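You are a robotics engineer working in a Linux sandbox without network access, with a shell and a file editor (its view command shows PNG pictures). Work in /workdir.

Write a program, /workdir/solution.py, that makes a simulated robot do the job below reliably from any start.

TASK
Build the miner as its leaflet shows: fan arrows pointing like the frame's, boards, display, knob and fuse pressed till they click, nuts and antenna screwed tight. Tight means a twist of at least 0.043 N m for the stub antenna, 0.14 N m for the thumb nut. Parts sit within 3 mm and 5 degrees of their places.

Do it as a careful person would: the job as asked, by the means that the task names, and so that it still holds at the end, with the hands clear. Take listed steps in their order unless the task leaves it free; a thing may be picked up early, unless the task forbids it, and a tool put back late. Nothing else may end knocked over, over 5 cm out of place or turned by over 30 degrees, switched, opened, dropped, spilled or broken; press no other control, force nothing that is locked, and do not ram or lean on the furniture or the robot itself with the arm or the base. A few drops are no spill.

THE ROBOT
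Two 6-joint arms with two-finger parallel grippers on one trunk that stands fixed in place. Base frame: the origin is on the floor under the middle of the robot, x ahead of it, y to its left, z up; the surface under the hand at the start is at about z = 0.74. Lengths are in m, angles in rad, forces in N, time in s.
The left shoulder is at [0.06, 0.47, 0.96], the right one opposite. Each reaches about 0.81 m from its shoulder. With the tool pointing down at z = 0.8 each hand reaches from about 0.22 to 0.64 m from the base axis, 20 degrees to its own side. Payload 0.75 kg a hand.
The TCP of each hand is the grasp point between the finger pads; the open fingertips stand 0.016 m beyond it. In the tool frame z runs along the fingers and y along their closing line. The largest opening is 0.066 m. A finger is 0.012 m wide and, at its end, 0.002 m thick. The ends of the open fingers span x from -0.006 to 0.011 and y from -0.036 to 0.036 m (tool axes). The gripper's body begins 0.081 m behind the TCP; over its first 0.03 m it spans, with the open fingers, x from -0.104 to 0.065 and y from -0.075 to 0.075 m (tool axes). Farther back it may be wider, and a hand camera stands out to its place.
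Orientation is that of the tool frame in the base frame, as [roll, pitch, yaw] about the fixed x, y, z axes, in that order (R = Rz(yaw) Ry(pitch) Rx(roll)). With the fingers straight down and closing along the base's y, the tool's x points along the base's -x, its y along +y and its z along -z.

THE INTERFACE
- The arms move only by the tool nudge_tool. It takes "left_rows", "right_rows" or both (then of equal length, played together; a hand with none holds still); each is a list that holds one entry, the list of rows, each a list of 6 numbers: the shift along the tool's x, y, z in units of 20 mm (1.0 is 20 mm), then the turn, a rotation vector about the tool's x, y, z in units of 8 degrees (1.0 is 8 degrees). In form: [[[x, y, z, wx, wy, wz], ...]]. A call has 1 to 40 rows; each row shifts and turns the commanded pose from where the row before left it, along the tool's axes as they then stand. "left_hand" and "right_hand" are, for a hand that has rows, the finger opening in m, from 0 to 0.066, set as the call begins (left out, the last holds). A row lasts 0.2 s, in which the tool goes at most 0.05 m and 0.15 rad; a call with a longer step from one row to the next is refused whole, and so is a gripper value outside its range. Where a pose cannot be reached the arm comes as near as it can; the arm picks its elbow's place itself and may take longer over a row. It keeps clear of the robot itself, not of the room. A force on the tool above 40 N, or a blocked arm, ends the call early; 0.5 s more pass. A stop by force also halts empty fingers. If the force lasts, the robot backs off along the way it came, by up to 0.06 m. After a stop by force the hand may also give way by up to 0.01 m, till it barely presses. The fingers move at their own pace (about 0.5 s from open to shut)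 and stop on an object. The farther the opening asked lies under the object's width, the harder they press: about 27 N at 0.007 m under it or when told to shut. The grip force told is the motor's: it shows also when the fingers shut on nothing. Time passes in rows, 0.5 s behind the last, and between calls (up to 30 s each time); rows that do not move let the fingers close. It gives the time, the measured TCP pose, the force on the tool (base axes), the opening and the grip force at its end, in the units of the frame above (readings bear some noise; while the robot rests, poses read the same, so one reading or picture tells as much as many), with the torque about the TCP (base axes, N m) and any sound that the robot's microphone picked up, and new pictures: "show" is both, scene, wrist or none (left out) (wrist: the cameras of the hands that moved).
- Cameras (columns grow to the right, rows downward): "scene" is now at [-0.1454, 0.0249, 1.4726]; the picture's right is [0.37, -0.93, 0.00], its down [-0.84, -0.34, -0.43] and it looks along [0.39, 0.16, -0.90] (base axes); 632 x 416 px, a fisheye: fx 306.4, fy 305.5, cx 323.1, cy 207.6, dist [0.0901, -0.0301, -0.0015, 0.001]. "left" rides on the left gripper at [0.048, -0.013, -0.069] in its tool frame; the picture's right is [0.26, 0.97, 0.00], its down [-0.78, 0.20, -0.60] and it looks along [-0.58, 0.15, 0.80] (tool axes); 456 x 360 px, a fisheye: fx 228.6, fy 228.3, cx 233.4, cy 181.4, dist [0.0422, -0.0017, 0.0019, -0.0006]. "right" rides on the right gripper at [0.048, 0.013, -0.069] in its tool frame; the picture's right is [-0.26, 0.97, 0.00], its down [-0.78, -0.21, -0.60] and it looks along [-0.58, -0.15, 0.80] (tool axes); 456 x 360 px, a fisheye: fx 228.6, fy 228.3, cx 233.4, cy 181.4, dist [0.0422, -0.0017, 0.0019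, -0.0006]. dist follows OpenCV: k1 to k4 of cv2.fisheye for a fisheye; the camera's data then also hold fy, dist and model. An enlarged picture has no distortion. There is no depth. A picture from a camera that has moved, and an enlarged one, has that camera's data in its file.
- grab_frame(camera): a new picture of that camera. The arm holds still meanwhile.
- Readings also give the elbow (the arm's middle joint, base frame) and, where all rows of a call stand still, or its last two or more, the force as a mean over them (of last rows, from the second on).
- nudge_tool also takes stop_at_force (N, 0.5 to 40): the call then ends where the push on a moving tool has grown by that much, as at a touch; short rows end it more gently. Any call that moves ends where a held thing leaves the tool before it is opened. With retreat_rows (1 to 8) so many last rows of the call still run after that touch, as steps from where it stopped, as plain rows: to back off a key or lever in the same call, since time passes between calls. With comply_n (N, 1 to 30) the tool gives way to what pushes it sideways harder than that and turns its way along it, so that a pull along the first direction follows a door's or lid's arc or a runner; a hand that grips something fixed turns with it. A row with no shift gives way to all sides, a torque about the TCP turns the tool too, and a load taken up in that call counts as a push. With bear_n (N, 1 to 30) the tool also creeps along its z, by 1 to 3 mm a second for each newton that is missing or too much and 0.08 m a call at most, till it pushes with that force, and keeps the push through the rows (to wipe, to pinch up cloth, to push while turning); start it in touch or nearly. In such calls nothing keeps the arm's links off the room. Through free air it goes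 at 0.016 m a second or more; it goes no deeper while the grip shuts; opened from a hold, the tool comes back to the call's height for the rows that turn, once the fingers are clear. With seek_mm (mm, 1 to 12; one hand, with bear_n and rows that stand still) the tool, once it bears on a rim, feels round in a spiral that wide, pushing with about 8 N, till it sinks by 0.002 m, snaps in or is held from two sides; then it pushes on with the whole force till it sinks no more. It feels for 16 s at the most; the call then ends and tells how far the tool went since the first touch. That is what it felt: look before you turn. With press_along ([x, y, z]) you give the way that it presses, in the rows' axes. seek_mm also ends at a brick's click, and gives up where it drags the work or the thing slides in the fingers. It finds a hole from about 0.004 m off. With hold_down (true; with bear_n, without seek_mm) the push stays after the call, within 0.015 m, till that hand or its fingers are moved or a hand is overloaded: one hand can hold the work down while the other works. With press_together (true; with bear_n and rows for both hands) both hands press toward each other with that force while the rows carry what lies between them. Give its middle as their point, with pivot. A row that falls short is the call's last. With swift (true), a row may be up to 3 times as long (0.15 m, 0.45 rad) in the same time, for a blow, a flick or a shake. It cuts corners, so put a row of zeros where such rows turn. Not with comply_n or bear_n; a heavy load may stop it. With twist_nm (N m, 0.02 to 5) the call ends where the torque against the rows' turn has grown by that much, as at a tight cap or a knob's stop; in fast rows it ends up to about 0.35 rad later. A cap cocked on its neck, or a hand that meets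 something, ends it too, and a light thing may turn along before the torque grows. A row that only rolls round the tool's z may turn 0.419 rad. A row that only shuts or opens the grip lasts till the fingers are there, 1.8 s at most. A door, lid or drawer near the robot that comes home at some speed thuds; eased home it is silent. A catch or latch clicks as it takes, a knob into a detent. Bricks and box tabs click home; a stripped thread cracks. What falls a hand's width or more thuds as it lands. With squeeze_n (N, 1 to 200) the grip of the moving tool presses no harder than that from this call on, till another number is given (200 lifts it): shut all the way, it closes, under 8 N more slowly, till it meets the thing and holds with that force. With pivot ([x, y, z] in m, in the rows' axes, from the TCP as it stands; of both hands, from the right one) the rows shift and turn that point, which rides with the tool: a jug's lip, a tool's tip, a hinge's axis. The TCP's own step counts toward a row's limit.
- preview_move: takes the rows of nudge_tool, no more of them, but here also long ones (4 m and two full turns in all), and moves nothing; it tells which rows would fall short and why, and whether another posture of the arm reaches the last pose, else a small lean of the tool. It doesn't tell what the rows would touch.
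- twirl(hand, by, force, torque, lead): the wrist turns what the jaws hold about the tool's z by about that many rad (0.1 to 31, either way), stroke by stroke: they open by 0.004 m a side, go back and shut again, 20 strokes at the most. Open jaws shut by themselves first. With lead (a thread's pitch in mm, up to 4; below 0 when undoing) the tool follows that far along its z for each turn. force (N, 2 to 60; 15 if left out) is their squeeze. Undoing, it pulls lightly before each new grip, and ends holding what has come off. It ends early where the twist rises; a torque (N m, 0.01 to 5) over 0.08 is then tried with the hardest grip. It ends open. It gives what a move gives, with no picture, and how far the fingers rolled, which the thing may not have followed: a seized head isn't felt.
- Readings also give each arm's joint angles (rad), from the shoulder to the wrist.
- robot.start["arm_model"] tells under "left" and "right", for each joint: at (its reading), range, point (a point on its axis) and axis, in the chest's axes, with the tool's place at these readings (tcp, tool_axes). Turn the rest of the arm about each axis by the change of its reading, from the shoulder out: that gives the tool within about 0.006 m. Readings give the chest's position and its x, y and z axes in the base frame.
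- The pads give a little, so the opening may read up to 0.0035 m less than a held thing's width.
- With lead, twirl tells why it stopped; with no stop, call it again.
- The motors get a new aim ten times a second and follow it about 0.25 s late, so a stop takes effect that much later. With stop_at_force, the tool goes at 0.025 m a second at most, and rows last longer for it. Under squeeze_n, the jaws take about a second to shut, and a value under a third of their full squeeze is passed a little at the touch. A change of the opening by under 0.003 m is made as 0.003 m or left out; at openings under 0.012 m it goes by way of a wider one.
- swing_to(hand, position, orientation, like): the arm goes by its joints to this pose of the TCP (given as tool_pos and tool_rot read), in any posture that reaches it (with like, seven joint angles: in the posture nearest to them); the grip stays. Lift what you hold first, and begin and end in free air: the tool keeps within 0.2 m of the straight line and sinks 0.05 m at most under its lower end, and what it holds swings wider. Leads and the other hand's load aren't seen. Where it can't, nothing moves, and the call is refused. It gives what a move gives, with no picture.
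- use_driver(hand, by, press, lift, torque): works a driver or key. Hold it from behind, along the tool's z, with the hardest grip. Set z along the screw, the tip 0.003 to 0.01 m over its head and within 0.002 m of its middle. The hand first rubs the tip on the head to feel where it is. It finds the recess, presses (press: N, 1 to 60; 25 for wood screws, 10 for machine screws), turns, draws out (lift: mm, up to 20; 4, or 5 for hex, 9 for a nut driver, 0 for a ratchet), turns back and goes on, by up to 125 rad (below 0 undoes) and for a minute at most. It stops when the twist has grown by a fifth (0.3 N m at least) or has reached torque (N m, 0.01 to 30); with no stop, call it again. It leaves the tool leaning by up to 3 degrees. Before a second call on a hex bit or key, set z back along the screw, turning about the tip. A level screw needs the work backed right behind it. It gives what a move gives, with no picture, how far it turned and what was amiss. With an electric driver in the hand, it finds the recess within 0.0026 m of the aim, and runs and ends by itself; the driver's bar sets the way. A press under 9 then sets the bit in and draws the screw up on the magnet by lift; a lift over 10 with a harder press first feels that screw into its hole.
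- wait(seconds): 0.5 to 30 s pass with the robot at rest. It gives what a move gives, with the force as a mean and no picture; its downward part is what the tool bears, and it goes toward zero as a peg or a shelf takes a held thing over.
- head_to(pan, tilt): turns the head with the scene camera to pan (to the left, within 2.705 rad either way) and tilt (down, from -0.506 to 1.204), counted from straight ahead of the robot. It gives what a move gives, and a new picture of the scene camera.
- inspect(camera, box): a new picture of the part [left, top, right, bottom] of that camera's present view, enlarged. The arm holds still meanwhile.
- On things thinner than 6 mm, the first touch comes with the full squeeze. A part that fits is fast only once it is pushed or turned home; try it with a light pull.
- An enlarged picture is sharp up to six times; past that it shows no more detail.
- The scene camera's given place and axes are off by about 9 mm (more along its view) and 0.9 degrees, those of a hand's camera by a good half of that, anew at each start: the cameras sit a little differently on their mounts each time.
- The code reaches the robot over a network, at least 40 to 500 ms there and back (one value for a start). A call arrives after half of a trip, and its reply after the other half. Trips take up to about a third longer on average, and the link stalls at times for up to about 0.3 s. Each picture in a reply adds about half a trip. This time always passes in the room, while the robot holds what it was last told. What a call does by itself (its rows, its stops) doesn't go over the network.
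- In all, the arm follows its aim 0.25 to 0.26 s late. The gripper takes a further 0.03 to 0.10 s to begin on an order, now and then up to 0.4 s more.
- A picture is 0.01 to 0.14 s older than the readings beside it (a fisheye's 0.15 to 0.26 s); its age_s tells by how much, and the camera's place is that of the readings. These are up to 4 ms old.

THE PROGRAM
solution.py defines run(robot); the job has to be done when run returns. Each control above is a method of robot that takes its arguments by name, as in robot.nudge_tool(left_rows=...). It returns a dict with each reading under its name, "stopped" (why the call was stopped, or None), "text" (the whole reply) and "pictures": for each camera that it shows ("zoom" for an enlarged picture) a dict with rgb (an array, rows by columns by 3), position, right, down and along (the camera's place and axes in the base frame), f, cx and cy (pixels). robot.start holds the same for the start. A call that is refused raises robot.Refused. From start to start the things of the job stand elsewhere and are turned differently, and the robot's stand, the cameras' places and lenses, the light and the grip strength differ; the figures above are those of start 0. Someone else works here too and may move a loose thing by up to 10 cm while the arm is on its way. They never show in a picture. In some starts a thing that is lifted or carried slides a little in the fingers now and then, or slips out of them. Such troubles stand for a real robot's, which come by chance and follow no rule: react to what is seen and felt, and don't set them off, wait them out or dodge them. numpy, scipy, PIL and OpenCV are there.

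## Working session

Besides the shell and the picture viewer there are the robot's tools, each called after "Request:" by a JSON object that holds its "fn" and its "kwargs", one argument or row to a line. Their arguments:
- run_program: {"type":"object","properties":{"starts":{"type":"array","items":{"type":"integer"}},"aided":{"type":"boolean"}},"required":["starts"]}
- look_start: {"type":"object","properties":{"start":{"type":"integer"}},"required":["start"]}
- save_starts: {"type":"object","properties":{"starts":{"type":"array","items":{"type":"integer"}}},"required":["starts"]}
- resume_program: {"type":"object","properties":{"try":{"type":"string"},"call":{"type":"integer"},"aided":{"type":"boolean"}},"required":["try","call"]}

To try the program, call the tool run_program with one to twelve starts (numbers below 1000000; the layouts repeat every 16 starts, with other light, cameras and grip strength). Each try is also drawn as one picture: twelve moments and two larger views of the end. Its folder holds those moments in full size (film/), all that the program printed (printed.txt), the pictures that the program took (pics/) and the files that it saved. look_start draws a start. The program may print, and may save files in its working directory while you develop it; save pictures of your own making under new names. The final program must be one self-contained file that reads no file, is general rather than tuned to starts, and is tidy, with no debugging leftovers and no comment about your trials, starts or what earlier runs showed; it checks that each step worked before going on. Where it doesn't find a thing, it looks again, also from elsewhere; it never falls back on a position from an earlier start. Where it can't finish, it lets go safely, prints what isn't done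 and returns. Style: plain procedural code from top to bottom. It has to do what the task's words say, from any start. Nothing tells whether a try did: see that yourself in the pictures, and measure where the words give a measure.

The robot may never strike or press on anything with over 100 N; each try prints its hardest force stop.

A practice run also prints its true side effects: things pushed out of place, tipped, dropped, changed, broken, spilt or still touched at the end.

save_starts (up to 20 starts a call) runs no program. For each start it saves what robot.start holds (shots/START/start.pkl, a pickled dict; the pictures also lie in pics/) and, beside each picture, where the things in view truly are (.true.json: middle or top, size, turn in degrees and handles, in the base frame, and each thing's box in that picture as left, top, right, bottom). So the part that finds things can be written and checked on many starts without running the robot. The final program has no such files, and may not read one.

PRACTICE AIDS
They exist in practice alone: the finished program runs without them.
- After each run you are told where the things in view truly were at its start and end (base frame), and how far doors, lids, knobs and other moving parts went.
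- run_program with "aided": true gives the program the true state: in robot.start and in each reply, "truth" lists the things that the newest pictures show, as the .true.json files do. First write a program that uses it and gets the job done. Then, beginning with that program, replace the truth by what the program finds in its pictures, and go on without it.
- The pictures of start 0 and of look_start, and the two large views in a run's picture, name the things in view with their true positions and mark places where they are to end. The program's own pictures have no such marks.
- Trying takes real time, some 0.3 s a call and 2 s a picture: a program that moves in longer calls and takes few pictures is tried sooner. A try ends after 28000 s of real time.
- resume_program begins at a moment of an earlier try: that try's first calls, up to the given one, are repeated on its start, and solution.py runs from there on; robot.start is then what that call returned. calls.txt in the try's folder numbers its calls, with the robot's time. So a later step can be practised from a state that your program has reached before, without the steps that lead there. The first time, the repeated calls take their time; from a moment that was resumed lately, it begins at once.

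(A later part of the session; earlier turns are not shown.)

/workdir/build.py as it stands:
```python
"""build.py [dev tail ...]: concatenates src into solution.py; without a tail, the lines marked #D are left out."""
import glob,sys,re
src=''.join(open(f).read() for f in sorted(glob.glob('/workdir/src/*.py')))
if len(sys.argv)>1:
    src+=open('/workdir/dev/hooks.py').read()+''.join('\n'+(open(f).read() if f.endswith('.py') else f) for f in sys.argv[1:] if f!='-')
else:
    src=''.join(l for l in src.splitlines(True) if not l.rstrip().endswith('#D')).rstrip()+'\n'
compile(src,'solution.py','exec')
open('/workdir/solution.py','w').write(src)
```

```bash
cd /workdir && wc -l src/*.py dev/hooks.py dev/t_l0.py build.py && ls runs | tail -5
```

```text
  139 src/10_math.py
  100 src/20_solids.py
  132 src/30_models.py
  206 src/40_vision.py
   77 src/50_kin.py
   53 src/52_kinds.py
  162 src/55_motion.py
   99 src/60_sight.py
   50 src/62_locate.py
  153 src/65_plan.py
   73 src/70_start.py
  183 src/72_choose.py
  257 src/75_handle.py
   62 dev/hooks.py
   23 dev/t_l0.py
    9 build.py
 1778 total
033_start0
034_start0
035_start0
036_start0
037_start0
```

```bash
cd /workdir && cat src/10_math.py src/20_solids.py src/30_models.py
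```

```text
from functools import lru_cache
from itertools import permutations
from types import SimpleNamespace as Record

import cv2
import numpy as np
from scipy.linalg import block_diag
from scipy.spatial.transform import Rotation

MM = 0.001
DEG = np.pi / 180
TABLE = 0.74
UP = np.array([0.0, 0.0, 1.0])


class Trouble(Exception):
    """A step did not work."""


class Lost(Trouble):
    """A thing is not where it was last seen."""


class Slip(Lost):
    """A part has left the hand that held it."""


# ---------------------------------------------------------------- poses

def turn(axis, angle):
    R = np.zeros(np.shape(angle) + (3, 3))
    i, j = (axis + 1) % 3, (axis + 2) % 3
    R[..., axis, axis] = 1
    R[..., i, i] = R[..., j, j] = np.cos(angle)
    R[..., j, i] = np.sin(angle)
    R[..., i, j] = -R[..., j, i]
    return R


def rx(angle):
    return turn(0, angle)


def ry(angle):
    return turn(1, angle)


def rz(angle):
    return turn(2, angle)


def exp_rot(v):
    return cv2.Rodrigues(np.asarray(v, float))[0]


def log_rot(R):
    return Rotation.from_matrix(R).as_rotvec()


def flipped(R):
    return np.swapaxes(R, -1, -2)


def pose(p=(0, 0, 0), R=np.eye(3)):
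    T = np.zeros(np.broadcast_shapes(np.shape(p)[:-1], np.shape(R)[:-2]) + (4, 4))
    T[..., :3, :3], T[..., :3, 3], T[..., 3, 3] = R, p, 1
    return T


def at(x=0, y=0, z=0, R=np.eye(3)):
    """A pose whose place is given in millimetres."""
    return pose((x * MM, y * MM, z * MM), R)


def inv(T):
    R = flipped(T[..., :3, :3])
    return pose(-(R @ T[..., :3, 3:])[..., 0], R)


def apply(T, points):
    return np.asarray(points) @ T[:3, :3].T + T[:3, 3]


def moved(T, step):
    """T shifted by step[:3] and turned about its own origin by step[3:], both in the outer axes."""
    return pose(T[:3, 3] + step[:3], exp_rot(step[3:]) @ T[:3, :3])


def shifted(T, shift):
    return pose(T[..., :3, 3] + shift, T[..., :3, :3])


def raised(T, mm):
    return shifted(T, mm * MM * UP)


def gap(A, B):
    """The step that takes pose A to pose B."""
    return np.concatenate([B[..., :3, 3] - A[..., :3, 3], log_rot(B[..., :3, :3] @ flipped(A[..., :3, :3]))], axis=-1)


def carried(T, points):
    """The same points under each of several poses."""
    return points @ flipped(T[..., :3, :3]) + T[..., None, :3, 3]


def heading(T):
    return np.arctan2(T[1, 0], T[0, 0])


def tilt(T):
    return np.arccos(np.clip(T[2, 2], -1, 1))


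def wrap(a):
    return (a + np.pi) % (2 * np.pi) - np.pi


def norm(v):
    return np.linalg.norm(v, axis=-1)


def unit(v):
    return v / (norm(v)[..., None] + 1e-12)


def spread(mm, deg, R=np.eye(3)):
    """The covariance of a pose from its uncertainty along and about the axes R."""
    A = np.kron(np.eye(2), R)
    return A @ np.diag(np.r_[np.ones(3) * mm * MM, np.ones(3) * deg * DEG] ** 2) @ A.T


def lever(arm):
    """Turns a small step of a body into the step of a point that lies `arm` away on it."""
    A = np.eye(6)
    A[:3, 3:] = np.cross(arm, np.eye(3))
    return A



# ---------------------------------------------------------------- solids (given in millimetres)

def solid(colour, rings, axes="xyz", clear=False):
    """A convex body through rings of (u, v, w) corners; `axes` names what u, v and w are."""
    rings = np.array(rings, float)[:, :, [axes.index(a) for a in "xyz"]] * MM
    m, n = rings.shape[:2]
    after = np.roll(rings, -1, axis=1)
    sides = np.cross(after[1:] - rings[:-1], rings[1:] - after[:-1]).reshape(-1, 3)
    caps = np.cross(rings[[0, -1]], after[[0, -1]]).sum(1)
    normals = unit(np.vstack([sides, caps]) * 1e9)
    points = np.vstack([rings[:-1].reshape(-1, 3), rings[[0, -1], 0]])
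    normals *= np.sign(((points - rings.mean((0, 1))) * normals).sum(1))[:, None]
    face = np.arange((m - 1) * n).reshape(m - 1, n)
    band = np.vstack([np.full(n, face.size), face, np.full(n, face.size + 1)])
    return Record(colour=np.array(colour, float), clear=clear, corners=rings.reshape(-1, 3),
                  normals=normals, offsets=(points * normals).sum(1),
                  starts=np.vstack([rings.reshape(-1, 3), rings[:-1].reshape(-1, 3)]),
                  ends=np.vstack([after.reshape(-1, 3), rings[1:].reshape(-1, 3)]),
                  face_a=normals[np.r_[band[:-1].ravel(), face.ravel()]],
                  face_b=normals[np.r_[band[1:].ravel(), np.roll(face, 1, axis=1).ravel()]])


def prism(colour, outline, w0, w1, axes="xyz"):
    return solid(colour, [[(u, v, w) for u, v in outline] for w in (w0, w1)], axes)


def box(colour, x0, x1, y0, y1, z0, z1, bevel=0.0, clear=False):
    (x0, x1), (y0, y1) = sorted((x0, x1)), sorted((y0, y1))
    levels = [(z0, 0), (z1 - bevel, 0), (z1, bevel)] if bevel else [(z0, 0), (z1, 0)]
    return solid(colour, [[(x0 + b, y0 + b, z), (x1 - b, y0 + b, z), (x1 - b, y1 - b, z), (x0 + b, y1 - b, z)]
                          for z, b in levels], clear=clear)


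def rounded(u, v, radius):
    """The outline of a rectangle with round corners, from its half sizes."""
    return [(su * (u - radius) + radius * np.cos(a), sv * (v - radius) + radius * np.sin(a))
            for k, (su, sv) in enumerate(((1, 1), (-1, 1), (-1, -1), (1, -1)))
            for a in (k + np.linspace(0, 1, 5)) * np.pi / 2]


def lathe(colour, u, v, profile, axes="xyz", n=20):
    """A round body about the point (u, v), from its (height, radius) profile."""
    a = np.arange(n) * 2 * np.pi / n
    grow = 2 / (1 + np.cos(np.pi / n))
    return solid(colour, [np.c_[u + r * grow * np.cos(a), v + r * grow * np.sin(a), np.full(n, w)]
                          for w, r in profile], axes)


def spot(colour, u, v, w, radius, axes="xyz"):
    """A hole or a round mark in a face."""
    return lathe(colour, u, v, [(w - 0.03, radius), (w + 0.03, radius)], axes)


def arrow(colour, u, v, w, length, shaft, head, barb, axes="xyz"):
    u0, u1, u2 = u - length / 2, u + length / 2 - head, u + length / 2
    return [prism(colour, outline, w - 0.03, w + 0.03, axes) for outline in (
        [(u0, v - shaft), (u1, v - shaft), (u1, v + shaft), (u0, v + shaft)],
        [(u1, v - barb), (u2, v), (u1, v + barb)])]


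def socket(colour, x, y, z0, z1, outer, inner, bevel):
    """Four walls about a slot; `outer` and `inner` are half sizes."""
    return ([box(colour, x - outer[0], x + outer[0], y + s * inner[1], y + s * outer[1], z0, z1, bevel) for s in (1, -1)]
            + [box(colour, x + s * inner[0], x + s * outer[0], y - inner[1] - bevel, y + inner[1] + bevel, z0, z1, bevel)
               for s in (1, -1)])


def model(solids):
    m = Record(solids=solids)
    for name in ("starts", "ends", "face_a", "face_b", "corners"):
        setattr(m, name, np.vstack([getattr(s, name) for s in solids]))
    m.sharp = (m.face_a * m.face_b).sum(1) < 0.87
    m.edge_owner = np.repeat(np.arange(len(solids)), [len(s.starts) for s in solids])
    m.first = np.cumsum([0] + [len(s.corners) for s in solids])[:-1]
    m.low, m.high = m.corners.min(0), m.corners.max(0)
    m.middle = (m.low + m.high) / 2
    m.outline = np.array(np.meshgrid(*zip(m.low, m.high))).reshape(3, -1).T
    low, high = np.minimum.reduceat(m.corners, m.first), np.maximum.reduceat(m.corners, m.first)
    bulky = (high - low).min(1) > 0.1 * MM
    m.painted = ~bulky[m.edge_owner, None] * np.eye(3)[(high - low).argmin(1)][m.edge_owner]
    m.centres, m.halves = (low + high)[bulky] / 2, (high - low)[bulky] / 2
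    return m


def dotted(m, step):
    """Points along a model's sharp edges, about `step` millimetres apart."""
    points = np.vstack([np.linspace(a, b, int(norm(b - a) / (step * MM)) + 2)
                        for a, b in zip(m.starts[m.sharp], m.ends[m.sharp])])
    return points[np.unique(np.round(points / (0.5 * step * MM)), axis=0, return_index=True)[1]]


def placed(m, T):
    """The solids of a model, carried to the pose T."""
    R = T[:3, :3]
    return [Record(colour=s.colour, clear=s.clear, corners=apply(T, s.corners), starts=apply(T, s.starts),
                   ends=apply(T, s.ends), normals=s.normals @ R.T, offsets=s.offsets + s.normals @ R.T @ T[:3, 3],
                   face_a=s.face_a @ R.T, face_b=s.face_b @ R.T) for s in m.solids]


# ---------------------------------------------------------------- the things' shapes and colours

MAT, WHITE, CREAM, SILVER, STEEL = (105, 125, 100), (235, 228, 215), (235, 220, 185), (215, 205, 195), (170, 162, 152)
GREY, BLACK, FINGER, DARK = (85, 80, 78), (48, 45, 46), (22, 20, 18), (14, 12, 12)
GOLD, YELLOW, ORANGE, COPPER, RED = (215, 160, 50), (225, 175, 15), (195, 95, 35), (205, 105, 45), (160, 40, 35)
GREEN, TEAL, GLASS, BLUE, NAVY = (45, 115, 60), (45, 150, 130), (110, 175, 155), (25, 65, 150), (28, 38, 58)
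SEA, BRASS, PLATE = (10, 45, 85), (175, 145, 65), (140, 128, 122)
BOTH = (1, -1)


def finger_solids(opening):
    solids = []
    for s in BOTH:
        def ring(z, x0, x1, wide=None):
            inner = opening / 2 - 0.16 + (16 - z) * 0.106
            outer = opening / 2 + (wide or 0.94 + (16 - z) * 0.437)
            return [(x0, s * inner, z), (x1, s * inner, z), (x1, s * outer, z), (x0, s * outer, z)]

        solids += [solid(FINGER, [ring(14.8, -1.1, 9.0), ring(-4.15, -8.2, 12.9)]),
                   solid(FINGER, [ring(-4.15, -8.2, 2.6), ring(-36, -20.2, -12.4), ring(-58, -28.4, -20.6, 26.7)]),
                   solid(FINGER, [ring(-4.15, 2.6, 12.9), ring(-37.9, 9.4, 19.9)]),
                   solid(FINGER, [ring(-37.9, 9.4, 19.9), ring(-48.6, 16.2, 28.2, 26.7), ring(-64, 22.2, 28.2, 26.7)]),
                   box(FINGER, -18.7, 20.4, s * (opening / 2 + 7.9), s * (opening / 2 + 26.7), -79.7, -58.4),
                   box(FINGER, -18.7, 26.2, s * (opening / 2 + 7.9), s * (opening / 2 + 26.7), -65.2, -58.4)]
    return solids


@lru_cache(None)
def hand_model(side, opening):
    return model(finger_solids(opening) + [
        box(FINGER, -22, 22, -75, 75, -112, -81), box(FINGER, -32, 32, -32, 32, -225, -112),
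        box(FINGER, -108, -22, -28, 28, -165, -100), box(FINGER, 50, 66, -side * 26, side * 2, -112, -72)])


def frame_model():
    solids = [box(SILVER, -85, 85, -45, 45, 3.2, 6.2), prism(GREEN, rounded(46, 34, 2), 6.2, 7.55)]
    for y in (-22, 0, 22):
        solids += socket(CREAM, -14, y, 7.55, 15, (22.1, 3.8), (19.45, 1.1), 0.75)
        solids.append(box(BLACK, 14, 30, y - 4, y + 4, 7.55, 15))
    for a in BOTH:
        solids.append(box(BLACK, a * 53.1, a * 85, -30.5, 30.5, 6.2, 14))
        solids += arrow(YELLOW, a * 69, 0, 14, 16.3, 1.65, 8.25, 4.2)
        for y in (-22, 0, 22):
            solids.append(box(BLACK, a * 52.1, a * 56, y - 4, y + 4, 6.2, 53.9, 1.1))
            solids += [box(BLACK, a * 47.6, a * 53.1, y + b * 1.15, y + b * 4.35, 6.2, 53.9, 1.1) for b in BOTH]
        for b in BOTH:
            for x0, x1, y0, y1 in ((82.25, 85, 27.1, 45), (78.1, 83.3, 33, 45), (77, 79.15, 27.1, 45), (60.4, 78.1, 30.5, 45),
                                   (55, 61.5, 30.5, 37.6), (53.1, 56.1, 27.1, 37.6), (53.1, 61.5, 41.4, 45)):
                solids.append(box(BLACK, a * x0, a * x1, b * y0, b * y1, 6.2, 84, 0.85))
            solids += arrow(YELLOW, a * 69, 57.9, b * 45, 22.4, 2.3, 11.3, 5.8, "xzy")
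        solids.append(lathe(SILVER, a * 70, a * 38, [(84, 2.5), (90.8, 2.5), (92.45, 1.55)]))
    return model(solids)


FRAME = frame_model()


def fan_model():
    solids = [prism(WHITE, [(u, v + 30) for u, v in rounded(30, 30, 3)], -10, 10, "yzx")] + arrow(GREY, 0, 0, 60, 16, 1.6, 8, 4)
    for s in BOTH:
        solids.append(lathe(GREY, 0, 30, [(s * 10 - 0.03, 28), (s * 10 + 0.03, 28)], "yzx", 36))
        solids += [spot(GREY, a * 25, 30 + b * 25, s * 10, 1.8, "yzx") for a in BOTH for b in BOTH]
    return model(solids)


FAN = fan_model()
GUARD = model([box(SILVER, -32.5, 32.5, -1.25, 1.25, 0, 69)])
PANEL = model([box(GLASS, -60, 60, -1.5, 1.5, 0, 76.9, clear=True), box(TEAL, -52, 52, -1.6, 1.6, 70, 77)])


def board_model():
    solids = [box(NAVY, -51.5, 51.5, -0.85, 0.85, 7, 63.4), box(NAVY, -33, 5, -0.85, 0.85, 0, 7),
              box(SILVER, -44.25, 44.25, -10.9, -0.85, 10, 47.6)]
    for a in BOTH:
        solids += [box(GOLD, a * 25, a * 35, -3.5, 3.5, 56.6, 64.3), lathe(GOLD, a * 30, 0, [(64.3, 1.9), (70.1, 1.9), (72, 0.75)])]
        solids += [box(DARK, a * x - 4, a * x + 4, 0.85, 1.8, z - 4, z + 4) for x in (11, 33) for z in (17.1, 37.4)]
    return model(solids)


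BOARD = board_model()
BAR = model([prism(COPPER, rounded(30, 6, 1.5), 0, 8)] + [spot(DARK, x, 0, 8, 2.4) for x in (-22, 0, 22)])
BOARD_HOLES = ((-28, 16), (6, 16), (-28, -16), (28, -16))


def fuse_socket(colour, x, y, z0, z1):
    return socket(colour, x, y, z0, z1, (11.6, 4.6), (8.1, 1.1), 0.6)


def display_socket(colour, post_colour, x, y, z0, z1, posts):
    return (socket(colour, x, y, z0, z1, (8.2, 3), (6.5, 1.25), 0.85)
            + [lathe(post_colour, x + u, y + v, [(z0, 2), (z1, 2)]) for u, v in posts])


def deck_model():
    solids = [prism(SILVER, rounded(85, 45, 3), 0, 2), box(BLACK, -33.8, 33.8, 26.2, 33.8, 20, 27.9, 0.75),
              lathe(GOLD, -64, 24, [(2, 4.9), (5, 4.9)]), lathe(GOLD, -64, 24, [(5, 2.9), (9.3, 2.9), (10.3, 1.9)])]
    for a in BOTH:
        solids += [spot(DARK, a * 70, a * 38, 2, 2.8), box(BLACK, a * 25, a * 32, 26.2, 33.8, 2, 20)]
    for x, y in BOARD_HOLES:
        solids += [lathe(GOLD, x - 6, y - 16, [(2, 3), (8, 3)]), lathe(GOLD, x - 6, y - 16, [(8, 1.4), (11.3, 1.4), (12.5, 0.4)])]
    return model(solids + fuse_socket(BLACK, 59, -22, 2, 12))


DECK = deck_model()
NUT = model([lathe(GOLD, 0, 0, [(0, 5), (4, 5)]), lathe(GOLD, 0, 0, [(4, 9.9), (13, 9.9)], n=24), spot(DARK, 0, 0, 13, 2.75)])
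CONTROL = model([prism(RED, rounded(32, 20, 2), 0, 1.6), box(STEEL, 14, 26, -4, 8, 1.6, 7),
                 lathe(STEEL, 20, 2, [(7, 2.9), (15.7, 2.9), (17.1, 1.85)])]
                + [spot(GREY, x, y, 1.6, 1.7) for x, y in BOARD_HOLES]
                + display_socket(BLACK, WHITE, -10, 6, 1.6, 8.6, ((-14, -13), (14, -13))))
DISPLAY = model([box(GOLD, -6.1, 6.1, 5.7, 7.3, 0, 6), box(SEA, -18, 18, -10, 10, 6, 7.2),
                 box(BLUE, -17, 17, -9, 9, 7.2, 12), box(DARK, -15, 15, -7.7, 3.1, 11.97, 12.03)])
KNOB = model([lathe(BLACK, 0, 0, [(0, 7.9), (13.3, 7.9)], n=24), lathe(SILVER, 0, 0, [(13.3, 6.5), (13.6, 6.5)], n=24)])
ANTENNA = model([lathe(BRASS, 0, 0, [(0, 6.4), (8, 6.4)], n=16),
                 lathe(BLACK, 0, 0, [(8, 6.3), (26, 6.3), (53.7, 4.3), (56, 2.9)], n=16)])
FUSE = model([box(YELLOW, -9.55, 9.55, -2.5, 2.5, 6.4, 18.7)] + [box(SILVER, a * 2.15, a * 7.5, -0.4, 0.4, 0, 6.4) for a in BOTH])


def rack_model(length, width, height, slots):
    """A plate with two slotted posts for each (place, half length, half thickness) of `slots`."""
    solids = [box(PLATE, -length, length, -width, width, 0, 4)]
    for y, reach, half in slots:
        for a in BOTH:
            solids.append(box(ORANGE, a * reach, a * (reach + 3.1), y - half - 3, y + half + 3, 4, height))
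            solids += [box(ORANGE, a * (reach - 4.2), a * reach, y + b * half, y + b * (half + 3), 4, height) for b in BOTH]
    return model(solids)


PANEL_RACK = rack_model(68, 58, 24, [(-42, 33.4, 1.6), (-14, 33.4, 1.6), (14, 60.9, 1.8), (42, 60.9, 1.8)])
BOARD_RACK = rack_model(59.4, 52, 28, [(y, 52.3, 1.2) for y in (-36, 0, 36)])
HOLDER = model([box(ORANGE, -30, 30, -50, 50, 0, 3)] + fuse_socket(ORANGE, 0, 30, 3, 12)
               + display_socket(ORANGE, ORANGE, 0, -34, 3, 11.3, ((-12, 13), (12, 13))))
```

```bash
cd /workdir && cat src/40_vision.py src/50_kin.py src/52_kinds.py
```

```text
# ---------------------------------------------------------------- fitting models to pictures

CHANNELS = np.array([[0.5, 0.6, 0.4], [2.0, -2.0, 0.0], [0.8, 0.8, -1.6]], np.float32)


def tones(rgb):
    """Brightness and two colour differences, on a scale that also resolves dark things."""
    return np.sqrt(np.asarray(rgb, np.float32) / 255 + 0.004) @ CHANNELS.T


def camera_pose(picture):
    u, _, v = np.linalg.svd(np.array([picture["right"], picture["down"], picture["along"]]).T)
    return pose(picture["position"], u @ v)


def make_shot(picture, T):
    """An enlarged picture with the pose T of its camera."""
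    return Record(rgb=picture["rgb"], tones=tones(cv2.GaussianBlur(picture["rgb"].astype(np.float32), (0, 0), 0.7)),
                  f=picture["f"], centre=np.array([picture["cx"], picture["cy"]]), T=T,
                  size=np.array(picture["rgb"].shape[1::-1]), smaller={})


def reduced(shot, k):
    if k == 1:
        return shot
    w, h = shot.size // k
    small = cv2.resize(shot.tones[:h * k, :w * k], (int(w), int(h)), interpolation=cv2.INTER_AREA)
    return Record(tones=cv2.GaussianBlur(small, (0, 0), 0.6), f=shot.f / k, centre=(shot.centre + 0.5) / k - 0.5,
                  T=shot.T, size=np.array([w, h]))


def pixels(shot, points):
    c = apply(inv(shot.T), points)
    return shot.centre + shot.f * c[..., :2] / np.maximum(c[..., 2:], 0.005)


def rays(shot, uv):
    """Directions through pixels, scaled to one unit of depth."""
    uv = np.atleast_2d(uv)
    return np.c_[(uv - shot.centre) / shot.f, np.ones(len(uv))] @ shot.T[:3, :3].T


def on_level(shot, uv, z):
    d = rays(shot, uv)
    return shot.T[:3, 3] + d * ((z - shot.T[2, 3]) / np.minimum(d[:, 2], -1e-3))[:, None]


def cast(scene, shot, uv):
    """Depth, expected colour and owner of what the (model, pose) pairs of a scene show at these pixels."""
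    depth, owner = np.full(len(uv), np.inf), np.full(len(uv), -1)
    colour = np.tile(np.array(MAT, float), (len(uv), 1))
    world, panes = rays(shot, uv), []
    u, v = uv.T.copy()
    for k, (m, T) in enumerate(scene):
        corners = pixels(shot, apply(T, m.corners))
        low, high = np.minimum.reduceat(corners, m.first), np.maximum.reduceat(corners, m.first)
        near = np.flatnonzero((uv >= low.min(0)).all(1) & (uv <= high.max(0)).all(1))
        if not len(near):
            continue
        inside = ((u[near] >= low[:, :1]) & (u[near] <= high[:, :1]) & (v[near] >= low[:, 1:]) & (v[near] <= high[:, 1:]))
        eye, local = apply(inv(T), shot.T[:3, 3]), world[near] @ T[:3, :3]
        for j in np.flatnonzero(inside.any(1)):
            s, i = m.solids[j], near[inside[j]]
            slope = s.normals @ local[inside[j]].T
            t = (s.offsets - s.normals @ eye)[:, None] / np.where(np.abs(slope) < 1e-9, 1e-9, slope)
            entry = np.where(slope < 0, t, -np.inf)
            t_in = entry.max(0)
            hit = (t_in < np.where(slope >= 0, t, np.inf).min(0)) & (t_in > 0) & (t_in < depth[i])
            if s.clear:
                panes.append((i[hit], t_in[hit], s.colour))
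            elif hit.any():
                upward = s.normals[entry[:, hit].argmax(0)] @ T[2, :3]
                i = i[hit]
                depth[i], owner[i] = t_in[hit], k
                colour[i] = s.colour * (0.5 + 0.5 * np.maximum(upward, 0) ** 3)[:, None]
    for i, t, tint in panes:
        i = i[t < depth[i]]
        colour[i] = 0.8 * colour[i] + 0.2 * tint
    return depth, colour, owner


def edge_samples(m, T, shot, others=(), count=700, veils=()):
    """Points on the edges that the picture should show, with their normals and expected change of tone."""
    eye = apply(inv(T), shot.T[:3, 3]) - m.starts
    front_a, front_b = (m.face_a * eye).sum(1) > 0, (m.face_b * eye).sum(1) > 0
    grazing = m.painted.any(1) & (np.abs((m.painted * unit(eye)).sum(1)) < 0.3)
    edges = np.flatnonzero(((front_a != front_b) | (front_a & m.sharp)) & ~grazing)
    a, b = pixels(shot, apply(T, m.starts[edges])), pixels(shot, apply(T, m.ends[edges]))
    length = np.minimum(norm(b - a), 3 * shot.size[0])
    length *= (np.maximum(a, b) > 0).all(1) & (np.minimum(a, b) < shot.size).all(1)
    marks = np.arange(0.5, length.sum(), max(2.0, length.sum() / (3 * count)))
    j = np.searchsorted(np.cumsum(length), marks)
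    t = 1 - (np.cumsum(length)[j] - marks) / length[j]
    points = m.starts[edges[j]] + t[:, None] * (m.ends - m.starts)[edges[j]]
    uv, normal = pixels(shot, apply(T, points)), unit((b - a)[j])[:, ::-1] * (1, -1)
    z = apply(inv(shot.T) @ T, points)[:, 2]
    keep = np.flatnonzero((uv > 3).all(1) & (uv < shot.size - 4).all(1) & (z > 0.02))
    uv, normal, z = uv[keep], normal[keep], z[keep]
    depth, colour, owner = cast([(m, T), *others, *veils], shot, np.vstack([uv, uv - 1.2 * normal, uv + 1.2 * normal]))
    before, after = tones(colour).reshape(3, -1, 3)[1:]
    change = after - before
    seen = (depth[:len(uv)] > z - 0.25 * MM - z / shot.f) & (norm(change) > 0.03)
    owner = owner.reshape(3, -1)
    seen &= (owner <= len(others)).all(0)
    seen = np.flatnonzero(seen)
    seen = seen[np.unique(np.linspace(0, len(seen) - 1, min(count, len(seen))).astype(int))]
    trust, normal = np.minimum(norm(change[seen]) / 0.2, 1.0), normal[seen]
    rarity = (((normal @ normal.T) ** 16) @ trust / (trust.sum() + 1e-9) + 0.02) ** -0.6
    return Record(points=points[keep[seen]], uv=uv[seen], normal=normal, change=unit(change[seen]),
                  trust=trust * rarity * trust.sum() / (trust @ rarity + 1e-9), edge=edges[j[keep[seen]]], t=t[keep[seen]])


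def edge_candidates(e, shot, reach):
    """Where the picture has an edge across each sample: (sample, offset in pixels, strength)."""
    steps = np.arange(-reach - 2, reach + 3)
    profile = 0
    for aside in (-1.2, 0, 1.2):
        p = (e.uv + aside * e.normal[:, ::-1] * (1, -1))[:, None] + steps[:, None] * e.normal[:, None]
        profile = profile + cv2.remap(shot.tones, p.astype(np.float32), None, cv2.INTER_LINEAR,
                                      borderMode=cv2.BORDER_REPLICATE) / 3
    slope = (profile[:, 2:] - profile[:, :-2]) / 2
    along = (slope * e.change[:, None]).sum(2)
    size = np.sqrt((slope ** 2 * (1, 0.5, 0.5)).sum(2))
    left, mid, right = size[:, :-2], size[:, 1:-1], size[:, 2:]
    i, s = np.nonzero((mid > left) & (mid >= right) & (mid > 0.006))
    offset = s - reach + 0.5 * (left - right)[i, s] / (left - 2 * mid + right)[i, s]
    agree = along[i, s + 1] / norm(slope[i, s + 1])
    return i, offset, mid[i, s] ** 2 / (mid[i, s] ** 2 + 0.018 ** 2) * np.clip(0.45 + 0.65 * agree, 0.08, 1)


def edge_slopes(e, T, shot):
    """How far each sample moves along its normal, in pixels, for a step of the pose."""
    world = apply(T, e.points)
    c = apply(inv(shot.T), world)
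    g = np.c_[e.normal, -(e.normal * c[:, :2]).sum(1) / c[:, 2]] * (shot.f / c[:, 2:]) @ shot.T[:3, :3].T
    return np.c_[g, np.cross(world - T[:3, 3], g)]


def snap(m, T, shot, prior, cov, reach, others=(), veils=(), count=600):
    """One round of pulling the model's edges onto the picture's within `reach` pixels."""
    e = edge_samples(m, T, shot, others, count, veils)
    total, trust = len(e.uv), e.trust
    if total < 12:
        return Record(T=T, score=0.0, info=np.zeros((6, 6)), count=total)
    J, (i, offset, strength) = edge_slopes(e, T, shot), edge_candidates(e, shot, reach)
    firm, drift, step = np.linalg.inv(cov), gap(prior, T), np.zeros(6)
    share = trust * min(1.0, 150 / total)
    for width in np.r_[np.geomspace(reach / 2.2, 0.7, 9), 0.7, 0.7]:
        match = strength * np.exp(-0.5 * ((offset - (J @ step)[i]) / width) ** 2)
        weight = match * strength / (np.bincount(i, match * strength, total)[i] + 0.15)
        info = J.T @ (J * (share * np.bincount(i, weight, total))[:, None]) / (2 * width) ** 2
        pull = J.T @ (share * np.bincount(i, weight * offset, total)) / (2 * width) ** 2
        step = np.linalg.solve(info + firm, pull - firm @ drift)
    best = np.zeros(total)
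    np.maximum.at(best, i, strength * np.exp(-0.5 * (offset - (J @ step)[i]) ** 2))
    return Record(T=moved(T, step), score=best @ trust / trust.sum(), info=info, count=total)


def slide(m, T, shot, reach, others=(), veils=(), keep=1):
    """The best poses found by shifting the model's outline across the picture by up to `reach` pixels."""
    e = edge_samples(m, T, shot, others, 260, veils)
    if len(e.uv) < 12:
        return []
    if not hasattr(shot, "slopes"):
        shot.slopes = np.concatenate([cv2.Sobel(shot.tones, cv2.CV_32F, a, 1 - a) / 8 for a in (1, 0)], axis=2)
    padded = cv2.copyMakeBorder(shot.slopes, reach, reach, reach, reach, cv2.BORDER_CONSTANT)
    windows = np.lib.stride_tricks.sliding_window_view(padded, (2 * reach + 1,) * 2, (0, 1))
    u, v = np.round(e.uv).astype(int).T
    wanted = (e.normal[:, :, None] * e.change[:, None]).reshape(-1, 6).astype(np.float32)
    along = np.maximum(np.einsum("ncij,nc->nij", windows[v, u], wanted), 0)
    score = np.tensordot(e.trust, along / (along + 0.03), 1) / e.trust.sum()
    peaks = np.argwhere(score >= cv2.dilate(score, np.ones((5, 5))))
    peaks = peaks[np.argsort(-score[tuple(peaks.T)])[:keep]]
    depth = apply(inv(shot.T) @ T, e.points)[:, 2].mean()
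    return [(score[i, j], shifted(T, shot.T[:3, :2] @ (j - reach, i - reach) * depth / shot.f)) for i, j in peaks]


def grain(shot, point):
    """The size of a pixel at a point, in millimetres."""
    return max(apply(inv(shot.T), point)[2], 0.04) / shot.f / MM


def coarse(shot, point, mm):
    """The picture, reduced till a pixel at the point is about `mm` wide."""
    k = int(np.clip(round(mm / grain(shot, point)), 1, 10))
    if k not in shot.smaller:
        shot.smaller[k] = reduced(shot, k)
    return shot.smaller[k]


def fit(m, prior, cov, shot, slack, others=(), veils=()):
    """The pose of a model that is expected near `prior`, at most about `slack` millimetres off."""
    middle, size = apply(prior, m.middle), norm(m.high - m.low) / MM
    found, pixel = Record(T=prior), min(slack / 5, size / 50)
    if slack > 5 * max(pixel, grain(shot, middle)) or slack > 3:
        small = coarse(shot, middle, min(slack / 12, size / 40))
        pixel = grain(small, middle)
        starts = [T for _, T in slide(m, prior, small, int(slack / pixel) + 2, others, veils, 2)] or [prior]
        found = max((snap(m, T, small, prior, cov, 6, others, veils, 300) for T in starts), key=lambda f: f.score)
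    finest = max(grain(shot, middle), 0.16)
    for pixel in np.geomspace(max(pixel, finest), finest, int(np.log2(max(pixel / finest, 1)) + 1.5)):
        found = snap(m, found.T, coarse(shot, middle, pixel), prior, cov, 5, others, veils, 400)
    return snap(m, found.T, coarse(shot, middle, finest), prior, cov, 3, others, veils)


# ---------------------------------------------------------------- the arms' geometry

SHOULDER = np.array([0.06, 0.47, 0.96])
UPPER_ARM = np.array([0.05955, 0.0, 0.3])
FOREARM, HAND = 0.3, 0.2
LOWEST_JOINTS = np.array([-1.9, -1.0, 0.42, -1.6, 0.25, -2.98])
HIGHEST_JOINTS = np.array([1.9, 1.19, 2.7, 1.6, 2.14, 2.98])
SAG = np.array([2.4, 1.7]) * DEG
PLAY = np.array([0.2, 0.7, 0.27, 0.2, 0.15, 0.25]) * DEG
STIFFNESS = np.array([43, 265, 227, 10, 37, 10])
MOST_BIAS = np.r_[4 * MM, 4 * MM, 9 * MM, [1.5 * DEG] * 3]
FINGERTIPS = at(4, 0, 14.8)


def shoulder(side):
    return SHOULDER * (1, side, 1)


def linkage(side, q):
    """Elbow, wrist and tool pose for joint angles; `side` is 1 on the left and -1 on the right."""
    q = np.moveaxis(q, -1, 0)
    upper = rz(-side * q[0]) @ ry(q[1])
    fore = upper @ ry(q[2] - np.pi / 2)
    elbow = shoulder(side) + upper @ UPPER_ARM
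    wrist = elbow + FOREARM * fore[..., 0]
    R = fore @ rx(-side * q[3]) @ ry(q[4]) @ rx(-side * q[5]) @ ry(np.pi / 2)
    return elbow, wrist, pose(wrist + HAND * R[..., 2], R)


def tool_at(side, q):
    return linkage(side, q)[2]


def joints_for(side, T):
    """The joint angles for tool poses; the arm is stretched out toward those that lie too far."""
    d = T[..., :3, 3] - HAND * T[..., :3, 2] - shoulder(side)
    upper, crook = norm(UPPER_ARM), np.arctan2(UPPER_ARM[0], UPPER_ARM[2])
    span = np.clip(norm(d), 0.05, upper + FOREARM - 1e-6)
    q0 = -side * np.arctan2(d[..., 1], d[..., 0])
    q1 = (np.arctan2(norm(d[..., :2]), d[..., 2]) - crook
          - np.arccos((upper ** 2 + span ** 2 - FOREARM ** 2) / (2 * upper * span)))
    q2 = np.pi + crook - np.arccos((upper ** 2 + FOREARM ** 2 - span ** 2) / (2 * upper * FOREARM))
    M = flipped(rz(-side * q0) @ ry(q1 + q2 - np.pi / 2)) @ T[..., :3, :3] @ ry(-np.pi / 2)
    return np.stack([q0, q1, q2, -side * np.arctan2(M[..., 1, 0], -M[..., 2, 0]), np.arccos(np.clip(M[..., 0, 0], -1, 1)),
                     -side * np.arctan2(M[..., 0, 1], M[..., 0, 2])], axis=-1)


def true_tool(arm, q):
    """Where the tool really is when the joints read q."""
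    return arm.base @ tool_at(arm.side, q + arm.offsets)


def posture(arm, T):
    """What the joints have to read for the tool to really be at T."""
    return joints_for(arm.side, inv(arm.base) @ T) - arm.offsets


def leeway(arm, q):
    """How far a posture is from the nearest limit, in radians; below zero it is out of reach."""
    both = np.minimum(q, q + arm.offsets), np.maximum(q, q + arm.offsets)
    return np.minimum(both[0] - LOWEST_JOINTS, HIGHEST_JOINTS - both[1]).min(-1)


def sag(side, q):
    """How far shoulder and elbow hang below their command."""
    elbow, wrist, T = linkage(side, q)
    load, hang = (wrist + T[..., :3, 3]) / 2, np.zeros(np.shape(q))
    hang[..., 1] = SAG[0] * norm((load - shoulder(side))[..., :2])
    hang[..., 2] = SAG[1] * norm((load - elbow)[..., :2])
    return hang


def pointing_down(yaw, lean=0.0):
    """The tool's axes with its x toward `yaw` and its fingers leaning toward its x."""
    return rz(yaw) @ rx(np.pi) @ ry(lean)


# ---------------------------------------------------------------- how each part is held and where it belongs

LEANS = (0, -10, 10, -20, 20, -30, 30, -38, 38, -46, 46)


def grasps(width, x, y, z, closings, leans=LEANS, ahead=0.0, lying=pose(), fine=True):
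    """Grasps with the fingertips over (x, y) and their lowest corner at the height z of a part at the pose `lying`.

    Those that are not `fine` serve only to move it on the table."""
    return [(inv(lying) @ at(x, y, z + 5 * abs(np.sin(lean * DEG)), pointing_down(yaw * DEG, lean * DEG))
             @ at(ahead) @ inv(FINGERTIPS), width, fine) for yaw in closings for lean in leans]


def kind(name, m, holds, turns=1, base=None, seats=(), depth=0, pins=((0, 0, 0),), drop=0, rests=(pose(),), push=0, twist=0):
    """A sort of part, which looks the same after each of `turns` even turns and lies on the table at the poses `rests`.

    It goes to the `seats` on its `base`, where its `pins` enter `depth` millimetres higher up. There it is let go
    `drop` millimetres short, or it needs a push or a twist."""
    poses, widths, fine = map(np.array, zip(*holds))
    return Record(name=name, model=m, dots=dotted(m, 6), grasps=poses, widths=widths, fine=fine, base=base,
                  seats=np.array(seats), turns=at(R=rz(np.arange(turns) * 2 * np.pi / turns)), depth=depth,
                  pins=np.array(pins) * MM, drop=drop, rests=rests, push=push, twist=twist)


FUSE_FLAT = at(0, 12.5, 2.5, rx(90 * DEG))
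DISPLAY_AT_REST = at(0, 0, -2.1, rx(21.3 * DEG))
KINDS = {k.name: k for k in (
    kind("frame", FRAME, grasps(7.6, 0, 0, 9, (0, 180), LEANS[:5])),
    kind("fan", FAN, grasps(20, 0, 0, 45, (90, -90)), 1, "frame", [at(a * 66.55, 0, 14) for a in BOTH], 70,
         ((0, -30, 0), (0, 30, 0)), drop=1),
    kind("fan guard", GUARD, grasps(2.5, 0, 0, 59, (0,), LEANS[:7]), 2, "frame",
         [at(a * 80.7, 0, 14, rz(90 * DEG)) for a in BOTH], 70, ((-32, 0, 0), (32, 0, 0)), drop=4, rests=()),
    kind("hash board", BOARD, grasps(1.7, -5, 0, 51, (0, 180), LEANS[:5]), 1, "frame", [at(0, y, 10.5) for y in (0, 22, -22)], 36.4,
         ((-51, 0, 7), (51, 0, 7)), rests=(), push=34),
    kind("bus bar", BAR, grasps(12, 0, 0, 1.5, (0,)), 2, "frame", [at(a * 30, 0, 74.8, rz(90 * DEG)) for a in BOTH], 7.7,
         ((-22, 0, 0), (22, 0, 0))),
    kind("side panel", PANEL, grasps(3.2, 0, 0, 63, (0,), LEANS[:9]), 2, "frame", [at(0, a * 39.5, 6.2) for a in BOTH], 77.8,
         ((-60, 0, 0), (60, 0, 0)), drop=2, rests=()),
    kind("deck", DECK, grasps(7.6, 0, 30, 14, (0, 180)), 1, "frame", [at(0, 0, 84)], 8.4, ((-70, -38, 0), (70, 38, 0))),
    kind("thumb nut", NUT, grasps(19.8, 0, 0, 3, (0,), ahead=2.5), 18, "frame", [at(a * 70, a * 38, 86) for a in BOTH], 6.4,
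         twist=0.14),
    kind("control board", CONTROL, grasps(6, -10, 6, 2.6, (0, 180), LEANS[:7]), 1, "deck", [at(-6, -16, 8)], 4.5,
         ((-28, 16, 0), (28, -16, 0)), push=30),
    kind("display", DISPLAY, grasps(36, 0, 3, 4.5, (90, -90))
         + grasps(20, 0, -2.8, 1.5, (0, 180), lying=DISPLAY_AT_REST, fine=False), 1, "control board", [at(-10, -0.5, 2.6)], 6,
         ((-6, 6.5, 0), (6, 6.5, 0)), rests=(DISPLAY_AT_REST,), push=30),
    kind("knob", KNOB, grasps(15.8, 0, 0, 3, (0,), ahead=1), 18, "control board", [at(20, 2, 8)], 9.1, push=30),
    kind("antenna", ANTENNA, grasps(12.6, 0, 0, 11, (0,), ahead=2.5), 18, "deck", [at(-64, 24, 5)], 5.3, twist=0.043),
    kind("fuse", FUSE, grasps(5, 0, 0, 9, (0,), LEANS[:5]) + grasps(19.1, 0, 0, 9, (90,), LEANS[:5])
         + grasps(19.1, 0, 1, 0.7, (90, -90), lying=FUSE_FLAT), 2, "deck", [at(59, -22, 5.5)], 6.5, ((-7, 0, 0), (7, 0, 0)),
         rests=(FUSE_FLAT,), push=30))}
```

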